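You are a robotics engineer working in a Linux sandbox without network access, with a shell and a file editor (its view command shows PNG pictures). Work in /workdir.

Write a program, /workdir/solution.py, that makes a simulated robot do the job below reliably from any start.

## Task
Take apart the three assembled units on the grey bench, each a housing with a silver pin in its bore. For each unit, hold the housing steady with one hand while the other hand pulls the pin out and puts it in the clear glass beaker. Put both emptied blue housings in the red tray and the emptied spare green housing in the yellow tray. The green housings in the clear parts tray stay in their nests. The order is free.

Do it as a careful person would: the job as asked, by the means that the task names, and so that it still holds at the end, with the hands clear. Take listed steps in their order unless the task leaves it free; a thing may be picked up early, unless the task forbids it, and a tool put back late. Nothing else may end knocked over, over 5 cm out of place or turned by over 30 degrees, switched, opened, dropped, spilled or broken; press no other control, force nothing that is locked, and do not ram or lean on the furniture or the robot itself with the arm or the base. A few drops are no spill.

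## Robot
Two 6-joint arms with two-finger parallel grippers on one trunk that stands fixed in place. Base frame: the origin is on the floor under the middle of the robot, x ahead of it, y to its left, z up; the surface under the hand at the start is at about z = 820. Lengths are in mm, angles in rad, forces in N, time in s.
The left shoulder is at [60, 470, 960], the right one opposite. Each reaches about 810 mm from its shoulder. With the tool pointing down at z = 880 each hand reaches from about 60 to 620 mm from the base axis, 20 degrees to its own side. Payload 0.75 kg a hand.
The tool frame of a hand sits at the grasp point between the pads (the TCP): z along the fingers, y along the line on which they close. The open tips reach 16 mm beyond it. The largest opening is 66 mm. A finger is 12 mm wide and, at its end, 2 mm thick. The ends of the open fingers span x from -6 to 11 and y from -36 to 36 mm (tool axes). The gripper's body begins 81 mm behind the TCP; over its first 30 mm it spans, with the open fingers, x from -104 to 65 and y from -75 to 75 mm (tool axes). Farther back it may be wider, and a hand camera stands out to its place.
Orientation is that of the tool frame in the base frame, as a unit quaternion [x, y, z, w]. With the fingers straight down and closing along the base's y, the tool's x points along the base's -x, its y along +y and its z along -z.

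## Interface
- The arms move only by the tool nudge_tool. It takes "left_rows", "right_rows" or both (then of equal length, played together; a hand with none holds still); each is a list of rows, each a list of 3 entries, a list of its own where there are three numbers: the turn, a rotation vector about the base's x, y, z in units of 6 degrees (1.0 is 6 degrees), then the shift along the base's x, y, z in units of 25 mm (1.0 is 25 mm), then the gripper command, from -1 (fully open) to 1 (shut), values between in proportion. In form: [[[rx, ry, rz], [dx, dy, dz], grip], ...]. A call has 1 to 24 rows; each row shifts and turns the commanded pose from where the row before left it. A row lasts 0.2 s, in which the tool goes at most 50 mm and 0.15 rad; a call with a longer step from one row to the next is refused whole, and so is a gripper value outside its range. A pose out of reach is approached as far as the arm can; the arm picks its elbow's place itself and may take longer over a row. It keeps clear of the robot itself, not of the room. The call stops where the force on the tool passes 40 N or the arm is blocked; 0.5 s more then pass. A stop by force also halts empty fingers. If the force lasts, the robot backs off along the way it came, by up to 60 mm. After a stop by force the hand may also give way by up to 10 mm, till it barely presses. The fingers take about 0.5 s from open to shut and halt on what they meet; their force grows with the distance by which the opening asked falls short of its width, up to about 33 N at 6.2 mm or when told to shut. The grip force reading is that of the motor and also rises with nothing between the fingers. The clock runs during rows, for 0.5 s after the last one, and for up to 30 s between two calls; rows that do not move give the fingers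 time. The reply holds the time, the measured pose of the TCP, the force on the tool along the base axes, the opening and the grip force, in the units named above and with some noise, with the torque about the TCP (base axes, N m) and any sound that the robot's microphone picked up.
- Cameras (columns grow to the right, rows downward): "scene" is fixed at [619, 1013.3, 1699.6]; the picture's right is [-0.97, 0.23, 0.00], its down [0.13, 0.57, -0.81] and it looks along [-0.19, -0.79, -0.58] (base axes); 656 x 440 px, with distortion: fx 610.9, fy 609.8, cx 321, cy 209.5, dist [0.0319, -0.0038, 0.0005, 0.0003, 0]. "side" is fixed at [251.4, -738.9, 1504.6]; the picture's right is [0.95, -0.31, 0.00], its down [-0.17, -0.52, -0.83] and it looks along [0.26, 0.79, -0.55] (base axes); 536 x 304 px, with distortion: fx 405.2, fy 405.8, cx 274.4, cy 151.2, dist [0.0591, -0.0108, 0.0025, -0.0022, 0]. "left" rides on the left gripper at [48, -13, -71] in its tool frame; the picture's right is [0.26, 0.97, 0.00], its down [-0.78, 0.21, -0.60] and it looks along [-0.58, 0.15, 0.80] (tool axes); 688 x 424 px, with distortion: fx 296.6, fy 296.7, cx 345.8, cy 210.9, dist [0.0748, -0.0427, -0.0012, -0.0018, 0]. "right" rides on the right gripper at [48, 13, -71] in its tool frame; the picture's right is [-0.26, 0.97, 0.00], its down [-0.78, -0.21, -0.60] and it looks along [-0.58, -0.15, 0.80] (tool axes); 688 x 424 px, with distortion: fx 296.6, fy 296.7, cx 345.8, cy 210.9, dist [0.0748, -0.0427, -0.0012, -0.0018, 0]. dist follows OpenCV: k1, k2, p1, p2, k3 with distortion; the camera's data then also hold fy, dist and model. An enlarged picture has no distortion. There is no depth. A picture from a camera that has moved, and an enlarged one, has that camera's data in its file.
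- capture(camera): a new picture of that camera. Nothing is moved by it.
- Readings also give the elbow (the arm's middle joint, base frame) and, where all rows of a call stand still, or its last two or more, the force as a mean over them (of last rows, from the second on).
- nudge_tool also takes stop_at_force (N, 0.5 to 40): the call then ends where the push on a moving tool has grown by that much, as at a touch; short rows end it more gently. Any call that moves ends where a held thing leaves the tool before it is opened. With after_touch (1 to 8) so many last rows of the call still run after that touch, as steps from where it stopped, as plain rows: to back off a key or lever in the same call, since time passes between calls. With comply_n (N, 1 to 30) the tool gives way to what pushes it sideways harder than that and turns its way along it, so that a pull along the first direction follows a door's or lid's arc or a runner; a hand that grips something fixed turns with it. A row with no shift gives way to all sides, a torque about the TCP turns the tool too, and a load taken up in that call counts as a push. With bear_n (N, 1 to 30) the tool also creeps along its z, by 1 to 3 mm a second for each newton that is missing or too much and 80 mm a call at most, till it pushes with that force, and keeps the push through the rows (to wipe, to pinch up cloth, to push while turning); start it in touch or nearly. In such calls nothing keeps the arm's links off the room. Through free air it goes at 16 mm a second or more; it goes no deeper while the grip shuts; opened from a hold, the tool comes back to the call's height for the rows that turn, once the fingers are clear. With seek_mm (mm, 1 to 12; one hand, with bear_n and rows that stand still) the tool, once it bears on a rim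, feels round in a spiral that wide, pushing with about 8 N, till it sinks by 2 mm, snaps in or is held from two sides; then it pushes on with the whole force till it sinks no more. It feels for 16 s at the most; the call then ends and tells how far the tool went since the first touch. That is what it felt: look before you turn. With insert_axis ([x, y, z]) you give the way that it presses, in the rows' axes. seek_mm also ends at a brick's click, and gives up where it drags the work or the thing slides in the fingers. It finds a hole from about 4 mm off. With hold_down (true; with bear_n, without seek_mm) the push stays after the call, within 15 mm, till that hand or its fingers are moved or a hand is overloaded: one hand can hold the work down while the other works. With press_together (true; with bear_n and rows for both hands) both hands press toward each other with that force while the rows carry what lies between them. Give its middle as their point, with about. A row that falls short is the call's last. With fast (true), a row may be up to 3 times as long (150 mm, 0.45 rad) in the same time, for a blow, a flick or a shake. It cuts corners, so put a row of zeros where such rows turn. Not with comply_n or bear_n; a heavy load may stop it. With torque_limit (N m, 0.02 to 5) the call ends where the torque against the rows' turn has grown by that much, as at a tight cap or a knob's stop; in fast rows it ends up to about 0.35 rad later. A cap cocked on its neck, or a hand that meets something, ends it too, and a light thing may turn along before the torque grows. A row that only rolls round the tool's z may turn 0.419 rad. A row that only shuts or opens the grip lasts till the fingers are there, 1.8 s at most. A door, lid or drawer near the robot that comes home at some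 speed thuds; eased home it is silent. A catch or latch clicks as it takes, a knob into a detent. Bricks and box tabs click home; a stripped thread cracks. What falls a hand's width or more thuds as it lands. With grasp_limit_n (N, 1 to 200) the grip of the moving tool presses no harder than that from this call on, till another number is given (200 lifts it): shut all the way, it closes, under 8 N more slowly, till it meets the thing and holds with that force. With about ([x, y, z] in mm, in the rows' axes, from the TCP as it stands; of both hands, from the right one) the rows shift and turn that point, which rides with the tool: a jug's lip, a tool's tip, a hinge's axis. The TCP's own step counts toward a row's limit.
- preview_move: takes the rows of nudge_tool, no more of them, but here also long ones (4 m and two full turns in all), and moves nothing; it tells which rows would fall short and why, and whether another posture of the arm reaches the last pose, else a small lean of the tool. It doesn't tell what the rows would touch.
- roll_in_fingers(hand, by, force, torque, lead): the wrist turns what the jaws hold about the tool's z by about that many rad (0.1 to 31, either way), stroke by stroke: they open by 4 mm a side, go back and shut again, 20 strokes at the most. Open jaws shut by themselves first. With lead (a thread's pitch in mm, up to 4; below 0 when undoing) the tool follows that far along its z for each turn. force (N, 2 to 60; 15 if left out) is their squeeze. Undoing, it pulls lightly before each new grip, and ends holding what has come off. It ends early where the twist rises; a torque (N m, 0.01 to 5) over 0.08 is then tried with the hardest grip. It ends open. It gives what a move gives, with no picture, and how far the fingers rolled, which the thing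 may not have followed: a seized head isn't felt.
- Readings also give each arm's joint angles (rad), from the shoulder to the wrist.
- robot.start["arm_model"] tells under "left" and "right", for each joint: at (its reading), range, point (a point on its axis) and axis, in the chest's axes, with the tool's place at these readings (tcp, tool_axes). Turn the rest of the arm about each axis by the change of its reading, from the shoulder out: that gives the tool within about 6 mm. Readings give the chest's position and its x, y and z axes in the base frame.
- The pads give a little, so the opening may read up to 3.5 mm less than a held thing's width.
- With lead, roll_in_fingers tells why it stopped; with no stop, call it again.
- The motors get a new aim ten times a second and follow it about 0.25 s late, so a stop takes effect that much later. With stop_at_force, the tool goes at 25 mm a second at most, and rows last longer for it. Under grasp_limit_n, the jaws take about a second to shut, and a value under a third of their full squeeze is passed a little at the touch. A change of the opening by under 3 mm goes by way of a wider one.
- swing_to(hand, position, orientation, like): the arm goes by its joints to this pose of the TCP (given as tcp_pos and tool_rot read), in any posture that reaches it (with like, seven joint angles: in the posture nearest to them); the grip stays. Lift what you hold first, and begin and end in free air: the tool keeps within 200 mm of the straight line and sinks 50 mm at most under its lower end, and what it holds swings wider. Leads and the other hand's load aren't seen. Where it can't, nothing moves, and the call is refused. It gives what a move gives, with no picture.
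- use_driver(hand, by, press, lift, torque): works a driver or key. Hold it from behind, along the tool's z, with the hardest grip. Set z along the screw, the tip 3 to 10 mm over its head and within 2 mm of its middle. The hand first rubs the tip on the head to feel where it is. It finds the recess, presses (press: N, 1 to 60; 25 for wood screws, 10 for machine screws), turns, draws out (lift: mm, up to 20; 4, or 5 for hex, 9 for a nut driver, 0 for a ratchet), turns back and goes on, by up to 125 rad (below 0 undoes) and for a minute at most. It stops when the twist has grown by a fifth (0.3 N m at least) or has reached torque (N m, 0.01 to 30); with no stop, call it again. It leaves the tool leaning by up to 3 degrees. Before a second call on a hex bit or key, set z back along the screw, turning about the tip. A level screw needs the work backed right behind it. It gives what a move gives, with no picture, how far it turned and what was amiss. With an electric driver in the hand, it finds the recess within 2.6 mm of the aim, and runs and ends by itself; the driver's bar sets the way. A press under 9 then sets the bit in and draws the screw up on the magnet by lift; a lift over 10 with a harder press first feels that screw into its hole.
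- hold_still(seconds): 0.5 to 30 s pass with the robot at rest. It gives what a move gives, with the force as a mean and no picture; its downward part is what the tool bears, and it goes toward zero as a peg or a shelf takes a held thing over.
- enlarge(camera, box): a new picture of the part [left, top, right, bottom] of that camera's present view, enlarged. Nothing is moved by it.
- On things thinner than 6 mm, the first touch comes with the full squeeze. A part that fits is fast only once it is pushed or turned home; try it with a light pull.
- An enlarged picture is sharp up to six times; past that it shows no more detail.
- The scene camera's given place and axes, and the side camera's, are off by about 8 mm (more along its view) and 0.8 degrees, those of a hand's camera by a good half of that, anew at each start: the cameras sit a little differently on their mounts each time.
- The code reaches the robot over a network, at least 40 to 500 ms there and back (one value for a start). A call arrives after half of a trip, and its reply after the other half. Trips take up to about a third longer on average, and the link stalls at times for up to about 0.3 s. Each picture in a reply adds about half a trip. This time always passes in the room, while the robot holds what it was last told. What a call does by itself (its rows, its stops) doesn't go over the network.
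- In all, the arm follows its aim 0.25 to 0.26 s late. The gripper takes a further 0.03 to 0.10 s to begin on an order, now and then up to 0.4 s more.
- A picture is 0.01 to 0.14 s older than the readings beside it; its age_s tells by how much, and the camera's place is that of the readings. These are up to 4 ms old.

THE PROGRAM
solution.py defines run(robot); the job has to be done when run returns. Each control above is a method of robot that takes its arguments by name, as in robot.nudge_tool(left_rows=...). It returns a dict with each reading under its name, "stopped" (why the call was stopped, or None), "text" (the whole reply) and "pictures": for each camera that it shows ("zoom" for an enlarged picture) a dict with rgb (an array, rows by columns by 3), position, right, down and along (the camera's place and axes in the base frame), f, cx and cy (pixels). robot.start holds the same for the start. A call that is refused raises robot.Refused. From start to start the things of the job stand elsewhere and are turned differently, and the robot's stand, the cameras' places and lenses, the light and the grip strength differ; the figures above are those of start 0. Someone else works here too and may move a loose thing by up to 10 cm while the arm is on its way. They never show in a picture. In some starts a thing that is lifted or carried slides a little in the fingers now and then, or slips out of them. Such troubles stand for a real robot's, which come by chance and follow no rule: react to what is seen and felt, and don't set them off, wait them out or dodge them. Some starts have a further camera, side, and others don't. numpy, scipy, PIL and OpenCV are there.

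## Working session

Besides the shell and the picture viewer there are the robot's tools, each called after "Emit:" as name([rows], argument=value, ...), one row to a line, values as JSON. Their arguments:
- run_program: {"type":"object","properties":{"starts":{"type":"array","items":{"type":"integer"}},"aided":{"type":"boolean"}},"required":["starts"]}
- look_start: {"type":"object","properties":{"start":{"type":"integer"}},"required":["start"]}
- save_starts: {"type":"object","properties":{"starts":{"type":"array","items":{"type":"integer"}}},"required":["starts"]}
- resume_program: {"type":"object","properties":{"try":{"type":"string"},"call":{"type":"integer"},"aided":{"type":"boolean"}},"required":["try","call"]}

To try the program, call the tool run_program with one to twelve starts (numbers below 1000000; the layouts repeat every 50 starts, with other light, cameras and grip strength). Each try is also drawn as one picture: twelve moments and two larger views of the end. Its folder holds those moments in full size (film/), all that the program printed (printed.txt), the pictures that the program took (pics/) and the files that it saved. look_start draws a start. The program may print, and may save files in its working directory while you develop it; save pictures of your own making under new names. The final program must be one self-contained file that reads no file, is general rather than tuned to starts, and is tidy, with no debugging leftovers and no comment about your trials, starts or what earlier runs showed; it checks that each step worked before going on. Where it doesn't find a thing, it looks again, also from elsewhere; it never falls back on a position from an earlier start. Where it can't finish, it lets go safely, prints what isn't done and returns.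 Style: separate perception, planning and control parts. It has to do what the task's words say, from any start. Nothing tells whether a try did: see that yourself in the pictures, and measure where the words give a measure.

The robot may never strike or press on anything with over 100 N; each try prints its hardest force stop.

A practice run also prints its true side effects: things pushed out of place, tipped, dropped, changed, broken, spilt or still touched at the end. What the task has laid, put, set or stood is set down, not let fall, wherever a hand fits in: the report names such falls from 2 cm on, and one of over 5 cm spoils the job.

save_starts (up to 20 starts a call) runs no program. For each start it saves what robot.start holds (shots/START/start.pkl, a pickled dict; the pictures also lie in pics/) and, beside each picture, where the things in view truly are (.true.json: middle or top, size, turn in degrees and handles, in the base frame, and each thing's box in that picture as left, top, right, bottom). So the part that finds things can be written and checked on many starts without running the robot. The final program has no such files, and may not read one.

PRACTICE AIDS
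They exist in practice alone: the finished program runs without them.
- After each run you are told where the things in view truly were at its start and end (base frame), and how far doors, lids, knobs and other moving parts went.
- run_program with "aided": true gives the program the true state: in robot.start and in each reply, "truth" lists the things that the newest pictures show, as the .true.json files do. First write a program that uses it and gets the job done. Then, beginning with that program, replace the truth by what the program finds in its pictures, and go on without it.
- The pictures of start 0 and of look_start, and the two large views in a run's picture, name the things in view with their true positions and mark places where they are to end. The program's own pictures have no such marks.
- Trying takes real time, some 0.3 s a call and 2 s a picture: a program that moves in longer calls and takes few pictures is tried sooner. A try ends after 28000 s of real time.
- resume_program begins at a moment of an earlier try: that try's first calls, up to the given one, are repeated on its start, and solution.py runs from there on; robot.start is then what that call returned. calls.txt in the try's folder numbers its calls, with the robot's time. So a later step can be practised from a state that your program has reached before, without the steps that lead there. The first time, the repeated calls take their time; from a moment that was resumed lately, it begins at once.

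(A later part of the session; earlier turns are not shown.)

Emit:
run_program(starts=[10,11,12,13,14,15,16,17,18,19,20,21], aided=true)

```text
start 10: the program ran to its end; ended at 348 s after 216 calls; force stops 0; side effects: none; picture: runs/019_start10/film.png
truly, at the start (base frame, mm): bearing housing middle [410.0, -150.0, 831.0], turned -90.0 degrees; aluminium pin middle [410.0, -150.0, 848.0], turned -90.0 degrees; lab beaker middle [513.0, 1.0, 867.0], turned -87.0 degrees; bearing housing middle [410.0, -20.0, 831.0], turned -90.0 degrees; aluminium pin middle [410.0, -20.0, 848.0], turned -90.0 degrees; spare bearing housing middle [410.0, 110.0, 830.0], turned -90.0 degrees; short aluminium pin middle [410.0, 110.0, 844.0], turned -90.0 degrees; reject tray middle [564.0, -193.0, 839.0], turned -134.0 degrees; hold tray middle [654.0, 150.0, 837.0], turned -172.0 degrees
truly, at the end (base frame, mm): bearing housing middle [548.0, -175.0, 836.0], turned -97.0 degrees; aluminium pin middle [524.0, 6.0, 903.0], turned -95.0 degrees; lab beaker middle [523.0, -7.0, 867.0], turned -82.0 degrees; bearing housing middle [607.0, -216.0, 837.0], turned -140.0 degrees; aluminium pin middle [521.0, -15.0, 852.0], turned -94.0 degrees; spare bearing housing middle [652.0, 175.0, 834.0], turned -11.0 degrees; short aluminium pin middle [528.0, 9.0, 848.0], turned -104.0 degrees; reject tray middle [564.0, -193.0, 839.0], turned -134.0 degrees; hold tray middle [654.0, 150.0, 837.0], turned -172.0 degrees; laptop power plug middle [590.0, -347.0, 865.0], turned 90.0 degrees
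truly, parts that move: inspect button slides from 0 (shut) to 4 (open) mm: -0 at the start, -0 to -0 on the way, -0 at the end; recipe dial turns from -45 (shut) to 45 (open) degrees: -45 at the start, -45 to -45 on the way, -45 at the end; beacon switch turns from 0 (shut) to 90 (open) degrees: 90 at the start, 90 to 90 on the way, 90 at the end; camera switch turns from 0 (shut) to 90 (open) degrees: 90 at the start, 90 to 90 on the way, 90 at the end
PINS ['r13 z83 t28', 'r8 z32 t48', 'r17 z28 t1']
[]

start 11: the program ran to its end; ended at 474 s after 248 calls; force stops 0; side effects: none; picture: runs/019_start11/film.png
truly, at the start (base frame, mm): bearing housing middle [360.0, -150.0, 831.0], turned -90.0 degrees; aluminium pin middle [360.0, -150.0, 848.0], turned -90.0 degrees; lab beaker middle [574.0, -46.0, 867.0], turned 83.0 degrees; bearing housing middle [360.0, -20.0, 831.0], turned -90.0 degrees; aluminium pin middle [360.0, -20.0, 848.0], turned -90.0 degrees; spare bearing housing middle [360.0, 110.0, 830.0], turned -90.0 degrees; short aluminium pin middle [360.0, 110.0, 844.0], turned -90.0 degrees; reject tray middle [550.0, -170.0, 837.0], turned -90.0 degrees; hold tray middle [557.0, 148.0, 837.0], turned -39.0 degrees; laptop power plug middle [540.0, -347.0, 865.0], turned 90.0 degrees; camera data plug middle [540.0, -433.0, 877.0], turned 90.0 degrees; inspect button middle [555.0, 312.0, 880.0], slid to -0.0 (shut 0.0, open 4.0)
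truly, at the end (base frame, mm): bearing housing middle [599.0, -171.0, 835.0], turned -87.0 degrees; aluminium pin middle [583.0, -31.0, 886.0], turned -24.0 degrees; lab beaker middle [579.0, -30.0, 867.0], turned 87.0 degrees; bearing housing middle [507.0, -172.0, 835.0], turned -112.0 degrees; aluminium pin middle [564.0, -18.0, 853.0], turned -165.0 degrees; spare bearing housing middle [575.0, 167.0, 834.0], turned -71.0 degrees; reject tray middle [550.0, -170.0, 837.0], turned -90.0 degrees; hold tray middle [557.0, 148.0, 837.0], turned -39.0 degrees; laptop power plug middle [540.0, -347.0, 865.0], turned 90.0 degrees; inspect button middle [555.0, 312.0, 880.0], slid to -0.0 (shut 0.0, open 4.0); recipe dial middle [555.0, 367.0, 880.0], turned to -45.0 degrees (shut -45.0, open 45.0); camera data plug middle [540.0, -433.0, 877.0], turned 90.0 degrees; beacon switch middle [555.0, 422.0, 880.0], turned to 90.0 degrees (shut 0.0, open 90.0); camera switch middle [555.0, 475.0, 880.0], turned to 90.0 degrees (shut 0.0, open 90.0)
truly, parts that move: inspect button slides from 0 (shut) to 4 (open) mm: -0 at the start, -0 to -0 on the way, -0 at the end; recipe dial turns from -45 (shut) to 45 (open) degrees: -45 at the start, -45 to -45 on the way, -45 at the end; beacon switch turns from 0 (shut) to 90 (open) degrees: 90 at the start, 90 to 90 on the way, 90 at the end; camera switch turns from 0 (shut) to 90 (open) degrees: 90 at the start, 90 to 90 on the way, 90 at the end
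PINS ['r4 z66 t93', 'r19 z33 t1', 'r14 z28 t0']
["[39] SETBACK the right hand's camera does not show the beaker", '[115] SETBACK the pin meets another in the beaker', '[200] SETBACK the pin meets another in the beaker']

start 12: the program ran to its end; ended at 392 s after 232 calls; force stops 0; side effects: none; picture: runs/019_start12/film.png
truly, at the start (base frame, mm): bearing housing middle [360.0, -150.0, 831.0], turned -90.0 degrees; aluminium pin middle [360.0, -150.0, 848.0], turned -90.0 degrees; lab beaker middle [491.0, -45.0, 867.0], turned -174.0 degrees; bearing housing middle [360.0, -20.0, 831.0], turned -90.0 degrees; aluminium pin middle [360.0, -20.0, 848.0], turned -90.0 degrees; spare bearing housing middle [360.0, 110.0, 830.0], turned -90.0 degrees; short aluminium pin middle [360.0, 110.0, 844.0], turned -90.0 degrees; reject tray middle [583.0, -185.0, 837.0], turned 75.0 degrees; hold tray middle [515.0, 175.0, 837.0], turned 6.0 degrees; inspect button middle [555.0, 312.0, 880.0], slid to -0.0 (shut 0.0, open 4.0); laptop power plug middle [540.0, -347.0, 865.0], turned 90.0 degrees
truly, at the end (base frame, mm): bearing housing middle [561.0, -178.0, 835.0], turned -116.0 degrees; aluminium pin middle [495.0, -65.0, 877.0], turned -82.0 degrees; lab beaker middle [495.0, -47.0, 867.0], turned -174.0 degrees; bearing housing middle [629.0, -187.0, 835.0], turned -122.0 degrees; aluminium pin middle [492.0, -29.0, 852.0], turned -89.0 degrees; spare bearing housing middle [528.0, 153.0, 834.0], turned -74.0 degrees; reject tray middle [583.0, -185.0, 837.0], turned 75.0 degrees; hold tray middle [515.0, 175.0, 837.0], turned 6.0 degrees; laptop power plug middle [540.0, -347.0, 865.0], turned 90.0 degrees; inspect button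 middle [555.0, 312.0, 880.0], slid to -0.0 (shut 0.0, open 4.0); recipe dial middle [555.0, 367.0, 880.0], turned to -45.0 degrees (shut -45.0, open 45.0); camera data plug middle [540.0, -433.0, 877.0], turned 90.0 degrees; beacon switch middle [555.0, 422.0, 880.0], turned to 90.0 degrees (shut 0.0, open 90.0); camera switch middle [555.0, 475.0, 880.0], turned to 90.0 degrees (shut 0.0, open 90.0)
truly, parts that move: inspect button slides from 0 (shut) to 4 (open) mm: -0 at the start, -0 to -0 on the way, -0 at the end; recipe dial turns from -45 (shut) to 45 (open) degrees: -45 at the start, -45 to -45 on the way, -45 at the end; beacon switch turns from 0 (shut) to 90 (open) degrees: 90 at the start, 90 to 90 on the way, 90 at the end; camera switch turns from 0 (shut) to 90 (open) degrees: 90 at the start, 90 to 90 on the way, 90 at the end
PINS ['r18 z57 t4', 'r18 z32 t0', 'r7 z16 t90']
["[106] SETBACK the right hand's camera does not show the beaker", "[118] SETBACK the right hand's camera does not show the beaker"]

start 13: the program ran to its end; ended at 409 s after 220 calls; force stops 0; side effects: none; picture: runs/019_start13/film.png
truly, at the start (base frame, mm): bearing housing middle [410.0, -150.0, 831.0], turned -90.0 degrees; aluminium pin middle [410.0, -150.0, 848.0], turned -90.0 degrees; lab beaker middle [642.0, 10.0, 867.0], turned 10.0 degrees; bearing housing middle [410.0, -20.0, 831.0], turned -90.0 degrees; aluminium pin middle [410.0, -20.0, 848.0], turned -90.0 degrees; spare bearing housing middle [410.0, 110.0, 830.0], turned -90.0 degrees; short aluminium pin middle [410.0, 110.0, 844.0], turned -90.0 degrees; reject tray middle [591.0, -159.0, 837.0], turned 17.0 degrees; hold tray middle [603.0, 172.0, 839.0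], turned -163.0 degrees
truly, at the end (base frame, mm): bearing housing middle [581.0, -117.0, 835.0], turned -165.0 degrees; aluminium pin middle [651.0, 3.0, 852.0], turned -43.0 degrees; lab beaker middle [643.0, 20.0, 867.0], turned 16.0 degrees; bearing housing middle [610.0, -184.0, 835.0], turned -95.0 degrees; aluminium pin middle [629.0, 24.0, 852.0], turned -33.0 degrees; spare bearing housing middle [603.0, 172.0, 835.0], turned -73.0 degrees; reject tray middle [591.0, -159.0, 837.0], turned 17.0 degrees; hold tray middle [603.0, 172.0, 839.0], turned -163.0 degrees
truly, parts that move: inspect button slides from 0 (shut) to 4 (open) mm: -0 at the start, -0 to -0 on the way, -0 at the end; recipe dial turns from -45 (shut) to 45 (open) degrees: -45 at the start, -45 to -45 on the way, -45 at the end; beacon switch turns from 0 (shut) to 90 (open) degrees: 90 at the start, 90 to 90 on the way, 90 at the end; camera switch turns from 0 (shut) to 90 (open) degrees: 90 at the start, 90 to 90 on the way, 90 at the end
PINS ['r19 z32 t0', 'r15 z32 t0', 'r20 z28 t0']
['[60] SETBACK the blue housing is no longer before the right hand']

start 14: the program ran to its end; ended at 339 s after 207 calls; force stops 0; side effects: none; picture: runs/019_start14/film.png
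truly, at the start (base frame, mm): bearing housing middle [410.0, -150.0, 831.0], turned -90.0 degrees; aluminium pin middle [410.0, -150.0, 848.0], turned -90.0 degrees; lab beaker middle [528.0, 89.0, 867.0], turned -89.0 degrees; bearing housing middle [410.0, -20.0, 831.0], turned -90.0 degrees; aluminium pin middle [410.0, -20.0, 848.0], turned -90.0 degrees; spare bearing housing middle [410.0, 110.0, 830.0], turned -90.0 degrees; short aluminium pin middle [410.0, 110.0, 844.0], turned -90.0 degrees; reject tray middle [598.0, -235.0, 839.0], turned -92.0 degrees; hold tray middle [616.0, 206.0, 837.0], turned -92.0 degrees; inspect button middle [605.0, 312.0, 880.0], slid to -0.0 (shut 0.0, open 4.0)
truly, at the end (base frame, mm): bearing housing middle [554.0, -235.0, 837.0], turned -106.0 degrees; aluminium pin middle [541.0, 66.0, 852.0], turned -77.0 degrees; lab beaker middle [531.0, 83.0, 867.0], turned -85.0 degrees; bearing housing middle [621.0, -240.0, 837.0], turned -118.0 degrees; aluminium pin middle [513.0, 79.0, 852.0], turned -39.0 degrees; spare bearing housing middle [594.0, 207.0, 834.0], turned -69.0 degrees; reject tray middle [598.0, -235.0, 839.0], turned -92.0 degrees; hold tray middle [616.0, 206.0, 837.0], turned -92.0 degrees; laptop power plug middle [590.0, -347.0, 865.0], turned 90.0 degrees
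truly, parts that move: inspect button slides from 0 (shut) to 4 (open) mm: -0 at the start, -0 to -0 on the way, -0 at the end; recipe dial turns from -45 (shut) to 45 (open) degrees: -45 at the start, -45 to -45 on the way, -45 at the end; beacon switch turns from 0 (shut) to 90 (open) degrees: 90 at the start, 90 to 90 on the way, 90 at the end; camera switch turns from 0 (shut) to 90 (open) degrees: 90 at the start, 90 to 90 on the way, 90 at the end
PINS ['r20 z32 t0', 'r18 z32 t0', 'r17 z28 t0']
[]

start 15: the program ran to its end; ended at 416 s after 228 calls; force stops 0; side effects: none; picture: runs/019_start15/film.png
truly, at the start (base frame, mm): bearing housing middle [410.0, -200.0, 831.0], turned -90.0 degrees; aluminium pin middle [410.0, -200.0, 848.0], turned -90.0 degrees; lab beaker middle [494.0, -53.0, 867.0], turned -169.0 degrees; bearing housing middle [410.0, -70.0, 831.0], turned -90.0 degrees; aluminium pin middle [410.0, -70.0, 848.0], turned -90.0 degrees; spare bearing housing middle [410.0, 60.0, 830.0], turned -90.0 degrees; short aluminium pin middle [410.0, 60.0, 844.0], turned -90.0 degrees; reject tray middle [639.0, -205.0, 837.0], turned 73.0 degrees; hold tray middle [564.0, 103.0, 837.0], turned -70.0 degrees; laptop power plug middle [590.0, -397.0, 865.0], turned 90.0 degrees; inspect button middle [605.0, 262.0, 880.0], slid to -0.0 (shut 0.0, open 4.0)
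truly, at the end (base frame, mm): bearing housing middle [596.0, -192.0, 835.0], turned -122.0 degrees; aluminium pin middle [483.0, -34.0, 852.0], turned -54.0 degrees; lab beaker middle [491.0, -51.0, 867.0], turned -171.0 degrees; bearing housing middle [666.0, -204.0, 835.0], turned 176.0 degrees; aluminium pin middle [477.0, -64.0, 852.0], turned -93.0 degrees; spare bearing housing middle [543.0, 93.0, 834.0], turned -80.0 degrees; short aluminium pin middle [507.0, -52.0, 848.0], turned -179.0 degrees; reject tray middle [639.0, -205.0, 837.0], turned 73.0 degrees; hold tray middle [564.0, 103.0, 837.0], turned -70.0 degrees
truly, parts that move: inspect button slides from 0 (shut) to 4 (open) mm: -0 at the start, -0 to -0 on the way, -0 at the end; recipe dial turns from -45 (shut) to 45 (open) degrees: -45 at the start, -45 to -45 on the way, -45 at the end; beacon switch turns from 0 (shut) to 90 (open) degrees: 90 at the start, 90 to 90 on the way, 90 at the end; camera switch turns from 0 (shut) to 90 (open) degrees: 90 at the start, 90 to 90 on the way, 90 at the end
PINS ['r19 z32 t0', 'r19 z32 t0', 'r16 z28 t0']
['[198] SETBACK the blue housing has been moved']

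start 16: the program ran to its end; ended at 337 s after 202 calls; force stops 0; side effects: none; picture: runs/019_start16/film.png
truly, at the start (base frame, mm): bearing housing middle [410.0, -150.0, 831.0], turned -90.0 degrees; aluminium pin middle [410.0, -150.0, 848.0], turned -90.0 degrees; lab beaker middle [624.0, -8.0, 867.0], turned 22.0 degrees; bearing housing middle [410.0, -20.0, 831.0], turned -90.0 degrees; aluminium pin middle [410.0, -20.0, 848.0], turned -90.0 degrees; spare bearing housing middle [410.0, 110.0, 830.0], turned -90.0 degrees; short aluminium pin middle [410.0, 110.0, 844.0], turned -90.0 degrees; reject tray middle [673.0, -181.0, 837.0], turned -159.0 degrees; hold tray middle [557.0, 180.0, 837.0], turned 44.0 degrees
truly, at the end (base frame, mm): bearing housing middle [644.0, -146.0, 835.0], turned -151.0 degrees; aluminium pin middle [642.0, -3.0, 852.0], turned -52.0 degrees; lab beaker middle [622.0, -6.0, 867.0], turned 21.0 degrees; bearing housing middle [672.0, -209.0, 835.0], turned -100.0 degrees; aluminium pin middle [618.0, 11.0, 852.0], turned -59.0 degrees; spare bearing housing middle [559.0, 180.0, 834.0], turned -75.0 degrees; short aluminium pin middle [622.0, -24.0, 848.0], turned -42.0 degrees; reject tray middle [673.0, -181.0, 837.0], turned -159.0 degrees; hold tray middle [557.0, 180.0, 837.0], turned 44.0 degrees
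truly, parts that move: inspect button slides from 0 (shut) to 4 (open) mm: -0 at the start, -0 to -0 on the way, -0 at the end; recipe dial turns from -45 (shut) to 45 (open) degrees: -45 at the start, -45 to -45 on the way, -45 at the end; beacon switch turns from 0 (shut) to 90 (open) degrees: 90 at the start, 90 to 90 on the way, 90 at the end; camera switch turns from 0 (shut) to 90 (open) degrees: 90 at the start, 90 to 90 on the way, 90 at the end
PINS ['r20 z32 t0', 'r17 z32 t0', 'r18 z28 t0']
[]

start 17: the program ran to its end; ended at 449 s after 294 calls; force stops 0; side effects: pin is still touched; picture: runs/019_start17/film.png
truly, at the start (base frame, mm): bearing housing middle [360.0, -100.0, 831.0], turned -90.0 degrees; aluminium pin middle [360.0, -100.0, 848.0], turned -90.0 degrees; lab beaker middle [584.0, 2.0, 867.0], turned 162.0 degrees; bearing housing middle [360.0, 30.0, 831.0], turned -90.0 degrees; aluminium pin middle [360.0, 30.0, 848.0], turned -90.0 degrees; spare bearing housing middle [360.0, 160.0, 830.0], turned -90.0 degrees; short aluminium pin middle [360.0, 160.0, 844.0], turned -90.0 degrees; reject tray middle [600.0, -162.0, 837.0], turned 95.0 degrees; hold tray middle [560.0, 219.0, 839.0], turned -45.0 degrees; laptop power plug middle [540.0, -297.0, 865.0], turned 90.0 degrees; inspect button middle [555.0, 362.0, 880.0], slid to -0.0 (shut 0.0, open 4.0); camera data plug middle [540.0, -383.0, 877.0], turned 90.0 degrees
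truly, at the end (base frame, mm): bearing housing middle [554.0, -168.0, 835.0], turned -170.0 degrees; aluminium pin middle [574.0, -2.0, 873.0], turned -92.0 degrees; lab beaker middle [585.0, 6.0, 868.0], turned 163.0 degrees; bearing housing middle [359.0, 31.0, 831.0], turned -90.0 degrees; aluminium pin middle [593.0, -3.0, 931.0], turned -44.0 degrees; spare bearing housing middle [579.0, 237.0, 835.0], turned -59.0 degrees; reject tray middle [600.0, -162.0, 837.0], turned 95.0 degrees; hold tray middle [561.0, 219.0, 839.0], turned -45.0 degrees; bearing housing middle [772.0, 69.0, 897.0], turned -90.0 degrees; bearing housing middle [772.0, 148.0, 897.0], turned -90.0 degrees; bearing housing middle [871.0, 68.0, 897.0], turned -90.0 degrees; bearing housing middle [772.0, 229.0, 897.0], turned -91.0 degrees; laptop power plug middle [540.0, -297.0, 865.0], turned 90.0 degrees; bearing housing middle [871.0, 149.0, 897.0], turned -90.0 degrees; bearing housing middle [871.0, 229.0, 897.0], turned -90.0 degrees; inspect button middle [555.0, 362.0, 880.0], slid to -0.0 (shut 0.0, open 4.0)
truly, parts that move: inspect button slides from 0 (shut) to 4 (open) mm: -0 at the start, -0 to -0 on the way, -0 at the end; recipe dial turns from -45 (shut) to 45 (open) degrees: -45 at the start, -45 to -45 on the way, -45 at the end; beacon switch turns from 0 (shut) to 90 (open) degrees: 90 at the start, 90 to 90 on the way, 90 at the end; camera switch turns from 0 (shut) to 90 (open) degrees: 90 at the start, 90 to 90 on the way, 90 at the end
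PINS ['r14 z53 t15', 'r12 z111 t15', 'r3 z17 t90']
['[67] SETBACK the green housing is no longer before the left hand', '[195] SETBACK the left hand did not get to its place', '[218] SETBACK the left hand did not get to its place', '[237] SETBACK the left hand did not get to its place', '[256] SETBACK the left hand did not get to its place', '[275] SETBACK the left hand did not get to its place', '[294] SETBACK the left hand did not get to its place']

start 18: the program ran to its end; ended at 388 s after 202 calls; force stops 0; side effects: none; picture: runs/019_start18/film.png
truly, at the start (base frame, mm): bearing housing middle [360.0, -100.0, 831.0], turned -90.0 degrees; aluminium pin middle [360.0, -100.0, 848.0], turned -90.0 degrees; lab beaker middle [635.0, 24.0, 867.0], turned 124.0 degrees; bearing housing middle [360.0, 30.0, 831.0], turned -90.0 degrees; aluminium pin middle [360.0, 30.0, 848.0], turned -90.0 degrees; spare bearing housing middle [360.0, 160.0, 830.0], turned -90.0 degrees; short aluminium pin middle [360.0, 160.0, 844.0], turned -90.0 degrees; reject tray middle [569.0, -150.0, 839.0], turned 124.0 degrees; hold tray middle [526.0, 201.0, 837.0], turned 77.0 degrees; laptop power plug middle [540.0, -297.0, 865.0], turned 90.0 degrees; camera data plug middle [540.0, -383.0, 877.0], turned 90.0 degrees
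truly, at the end (base frame, mm): bearing housing middle [531.0, -177.0, 837.0], turned -146.0 degrees; aluminium pin middle [635.0, 21.0, 852.0], turned -61.0 degrees; lab beaker middle [653.0, 22.0, 867.0], turned 121.0 degrees; bearing housing middle [595.0, -147.0, 837.0], turned -139.0 degrees; aluminium pin middle [664.0, 12.0, 852.0], turned -26.0 degrees; spare bearing housing middle [553.0, 195.0, 834.0], turned -74.0 degrees; short aluminium pin middle [653.0, 41.0, 848.0], turned -47.0 degrees; reject tray middle [569.0, -150.0, 839.0], turned 124.0 degrees; hold tray middle [526.0, 201.0, 837.0], turned 77.0 degrees; laptop power plug middle [540.0, -297.0, 865.0], turned 90.0 degrees; camera data plug middle [540.0, -383.0, 877.0], turned 90.0 degrees; inspect button middle [555.0, 362.0, 880.0], slid to -0.0 (shut 0.0, open 4.0); recipe dial middle [555.0, 417.0, 880.0], turned to -45.0 degrees (shut -45.0, open 45.0); beacon switch middle [555.0, 472.0, 880.0], turned to 90.0 degrees (shut 0.0, open 90.0)
truly, parts that move: inspect button slides from 0 (shut) to 4 (open) mm: -0 at the start, -0 to -0 on the way, -0 at the end; recipe dial turns from -45 (shut) to 45 (open) degrees: -45 at the start, -45 to -45 on the way, -45 at the end; beacon switch turns from 0 (shut) to 90 (open) degrees: 90 at the start, 90 to 90 on the way, 90 at the end; camera switch turns from 0 (shut) to 90 (open) degrees: 90 at the start, 90 to 90 on the way, 90 at the end
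PINS ['r18 z32 t0', 'r15 z32 t0', 'r19 z28 t0']
['[60] SETBACK the blue housing is no longer before the right hand']

start 19: the program ran to its end; ended at 374 s after 197 calls; force stops 0; side effects: none; picture: runs/019_start19/film.png
truly, at the start (base frame, mm): bearing housing middle [360.0, -150.0, 831.0], turned -90.0 degrees; aluminium pin middle [360.0, -150.0, 848.0], turned -90.0 degrees; lab beaker middle [504.0, -19.0, 867.0], turned -32.0 degrees; bearing housing middle [360.0, -20.0, 831.0], turned -90.0 degrees; aluminium pin middle [360.0, -20.0, 848.0], turned -90.0 degrees; spare bearing housing middle [360.0, 110.0, 830.0], turned -90.0 degrees; short aluminium pin middle [360.0, 110.0, 844.0], turned -90.0 degrees; reject tray middle [538.0, -193.0, 837.0], turned -49.0 degrees; hold tray middle [557.0, 173.0, 837.0], turned -57.0 degrees; inspect button middle [555.0, 312.0, 880.0], slid to -0.0 (shut 0.0, open 4.0); laptop power plug middle [540.0, -347.0, 865.0], turned 90.0 degrees; recipe dial middle [555.0, 367.0, 880.0], turned to -45.0 degrees (shut -45.0, open 45.0)
truly, at the end (base frame, mm): bearing housing middle [504.0, -222.0, 835.0], turned -66.0 degrees; aluminium pin middle [512.0, -39.0, 852.0], turned -73.0 degrees; lab beaker middle [503.0, -22.0, 867.0], turned -31.0 degrees; bearing housing middle [557.0, -176.0, 835.0], turned -78.0 degrees; aluminium pin middle [487.0, -23.0, 852.0], turned -138.0 degrees; spare bearing housing middle [536.0, 159.0, 834.0], turned -73.0 degrees; short aluminium pin middle [514.0, -7.0, 848.0], turned -120.0 degrees; reject tray middle [538.0, -193.0, 837.0], turned -49.0 degrees; hold tray middle [557.0, 173.0, 837.0], turned -57.0 degrees; laptop power plug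 middle [540.0, -347.0, 865.0], turned 90.0 degrees; inspect button middle [555.0, 312.0, 880.0], slid to -0.0 (shut 0.0, open 4.0); recipe dial middle [555.0, 367.0, 880.0], turned to -45.0 degrees (shut -45.0, open 45.0); camera data plug middle [540.0, -433.0, 877.0], turned 90.0 degrees; beacon switch middle [555.0, 422.0, 880.0], turned to 90.0 degrees (shut 0.0, open 90.0); camera switch middle [555.0, 475.0, 880.0], turned to 90.0 degrees (shut 0.0, open 90.0)
truly, parts that move: inspect button slides from 0 (shut) to 4 (open) mm: -0 at the start, -0 to -0 on the way, -0 at the end; recipe dial turns from -45 (shut) to 45 (open) degrees: -45 at the start, -45 to -45 on the way, -45 at the end; beacon switch turns from 0 (shut) to 90 (open) degrees: 90 at the start, 90 to 90 on the way, 90 at the end; camera switch turns from 0 (shut) to 90 (open) degrees: 90 at the start, 90 to 90 on the way, 90 at the end
PINS ['r19 z32 t0', 'r16 z32 t0', 'r19 z28 t0']
[]

start 20: the program ran to its end; ended at 354 s after 209 calls; force stops 0; side effects: none; picture: runs/019_start20/film.png
truly, at the start (base frame, mm): bearing housing middle [410.0, -100.0, 831.0], turned -90.0 degrees; aluminium pin middle [410.0, -100.0, 848.0], turned -90.0 degrees; lab beaker middle [506.0, 35.0, 867.0], turned -29.0 degrees; bearing housing middle [410.0, 30.0, 831.0], turned -90.0 degrees; aluminium pin middle [410.0, 30.0, 848.0], turned -90.0 degrees; spare bearing housing middle [410.0, 160.0, 830.0], turned -90.0 degrees; short aluminium pin middle [410.0, 160.0, 844.0], turned -90.0 degrees; reject tray middle [601.0, -137.0, 837.0], turned 36.0 degrees; hold tray middle [627.0, 212.0, 837.0], turned -122.0 degrees; laptop power plug middle [590.0, -297.0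, 865.0], turned 90.0 degrees
truly, at the end (base frame, mm): bearing housing middle [585.0, -93.0, 835.0], turned -139.0 degrees; aluminium pin middle [518.0, 22.0, 852.0], turned -61.0 degrees; lab beaker middle [508.0, 39.0, 867.0], turned -25.0 degrees; bearing housing middle [615.0, -159.0, 835.0], turned -120.0 degrees; aluminium pin middle [493.0, 39.0, 852.0], turned -58.0 degrees; spare bearing housing middle [606.0, 225.0, 834.0], turned -74.0 degrees; short aluminium pin middle [515.0, 55.0, 848.0], turned -98.0 degrees; reject tray middle [601.0, -137.0, 837.0], turned 36.0 degrees; hold tray middle [627.0, 212.0, 837.0], turned -122.0 degrees; laptop power plug middle [590.0, -297.0, 865.0], turned 90.0 degrees
truly, parts that move: inspect button slides from 0 (shut) to 4 (open) mm: -0 at the start, -0 to -0 on the way, -0 at the end; recipe dial turns from -45 (shut) to 45 (open) degrees: -45 at the start, -45 to -45 on the way, -45 at the end; beacon switch turns from 0 (shut) to 90 (open) degrees: 90 at the start, 90 to 90 on the way, 90 at the end; camera switch turns from 0 (shut) to 90 (open) degrees: 90 at the start, 90 to 90 on the way, 90 at the end
PINS ['r20 z32 t0', 'r15 z32 t0', 'r17 z28 t0']
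[]

start 21: the program ran to its end; ended at 507 s after 319 calls; force stops 0; side effects: none; picture: runs/019_start21/film.png
truly, at the start (base frame, mm): bearing housing middle [410.0, -100.0, 831.0], turned -90.0 degrees; aluminium pin middle [410.0, -100.0, 848.0], turned -90.0 degrees; lab beaker middle [583.0, 58.0, 867.0], turned -24.0 degrees; bearing housing middle [410.0, 30.0, 831.0], turned -90.0 degrees; aluminium pin middle [410.0, 30.0, 848.0], turned -90.0 degrees; spare bearing housing middle [410.0, 160.0, 830.0], turned -90.0 degrees; short aluminium pin middle [410.0, 160.0, 844.0], turned -90.0 degrees; reject tray middle [620.0, -149.0, 837.0], turned -7.0 degrees; hold tray middle [589.0, 215.0, 837.0], turned 113.0 degrees; inspect button middle [605.0, 362.0, 880.0], slid to -0.0 (shut 0.0, open 4.0); recipe dial middle [605.0, 417.0, 880.0], turned to -45.0 degrees (shut -45.0, open 45.0); laptop power plug middle [590.0, -297.0, 865.0], turned 90.0 degrees
truly, at the end (base frame, mm): bearing housing middle [603.0, -194.0, 835.0], turned -149.0 degrees; aluminium pin middle [598.0, 43.0, 852.0], turned -64.0 degrees; lab beaker middle [580.0, 49.0, 867.0], turned -30.0 degrees; bearing housing middle [647.0, -126.0, 835.0], turned -92.0 degrees; aluminium pin middle [584.0, 66.0, 852.0], turned -67.0 degrees; spare bearing housing middle [567.0, 206.0, 834.0], turned -103.0 degrees; short aluminium pin middle [564.0, 43.0, 848.0], turned -9.0 degrees; reject tray middle [620.0, -149.0, 837.0], turned -7.0 degrees; hold tray middle [589.0, 215.0, 837.0], turned 113.0 degrees; laptop power plug middle [590.0, -297.0, 865.0], turned 90.0 degrees
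truly, parts that move: inspect button slides from 0 (shut) to 4 (open) mm: -0 at the start, -0 to -0 on the way, -0 at the end; recipe dial turns from -45 (shut) to 45 (open) degrees: -45 at the start, -45 to -45 on the way, -45 at the end; beacon switch turns from 0 (shut) to 90 (open) degrees: 90 at the start, 90 to 90 on the way, 90 at the end; camera switch turns from 0 (shut) to 90 (open) degrees: 90 at the start, 90 to 90 on the way, 90 at the end
PINS ['r19 z32 t0', 'r17 z32 t0', 'r17 z28 t0']
['[114] SETBACK the pin meets another in the beaker', '[140] SETBACK the pin meets another in the beaker', '[223] SETBACK the left hand did not get to its place', '[250] SETBACK the left hand did not get to its place', '[268] SETBACK the left hand did not get to its place']
```

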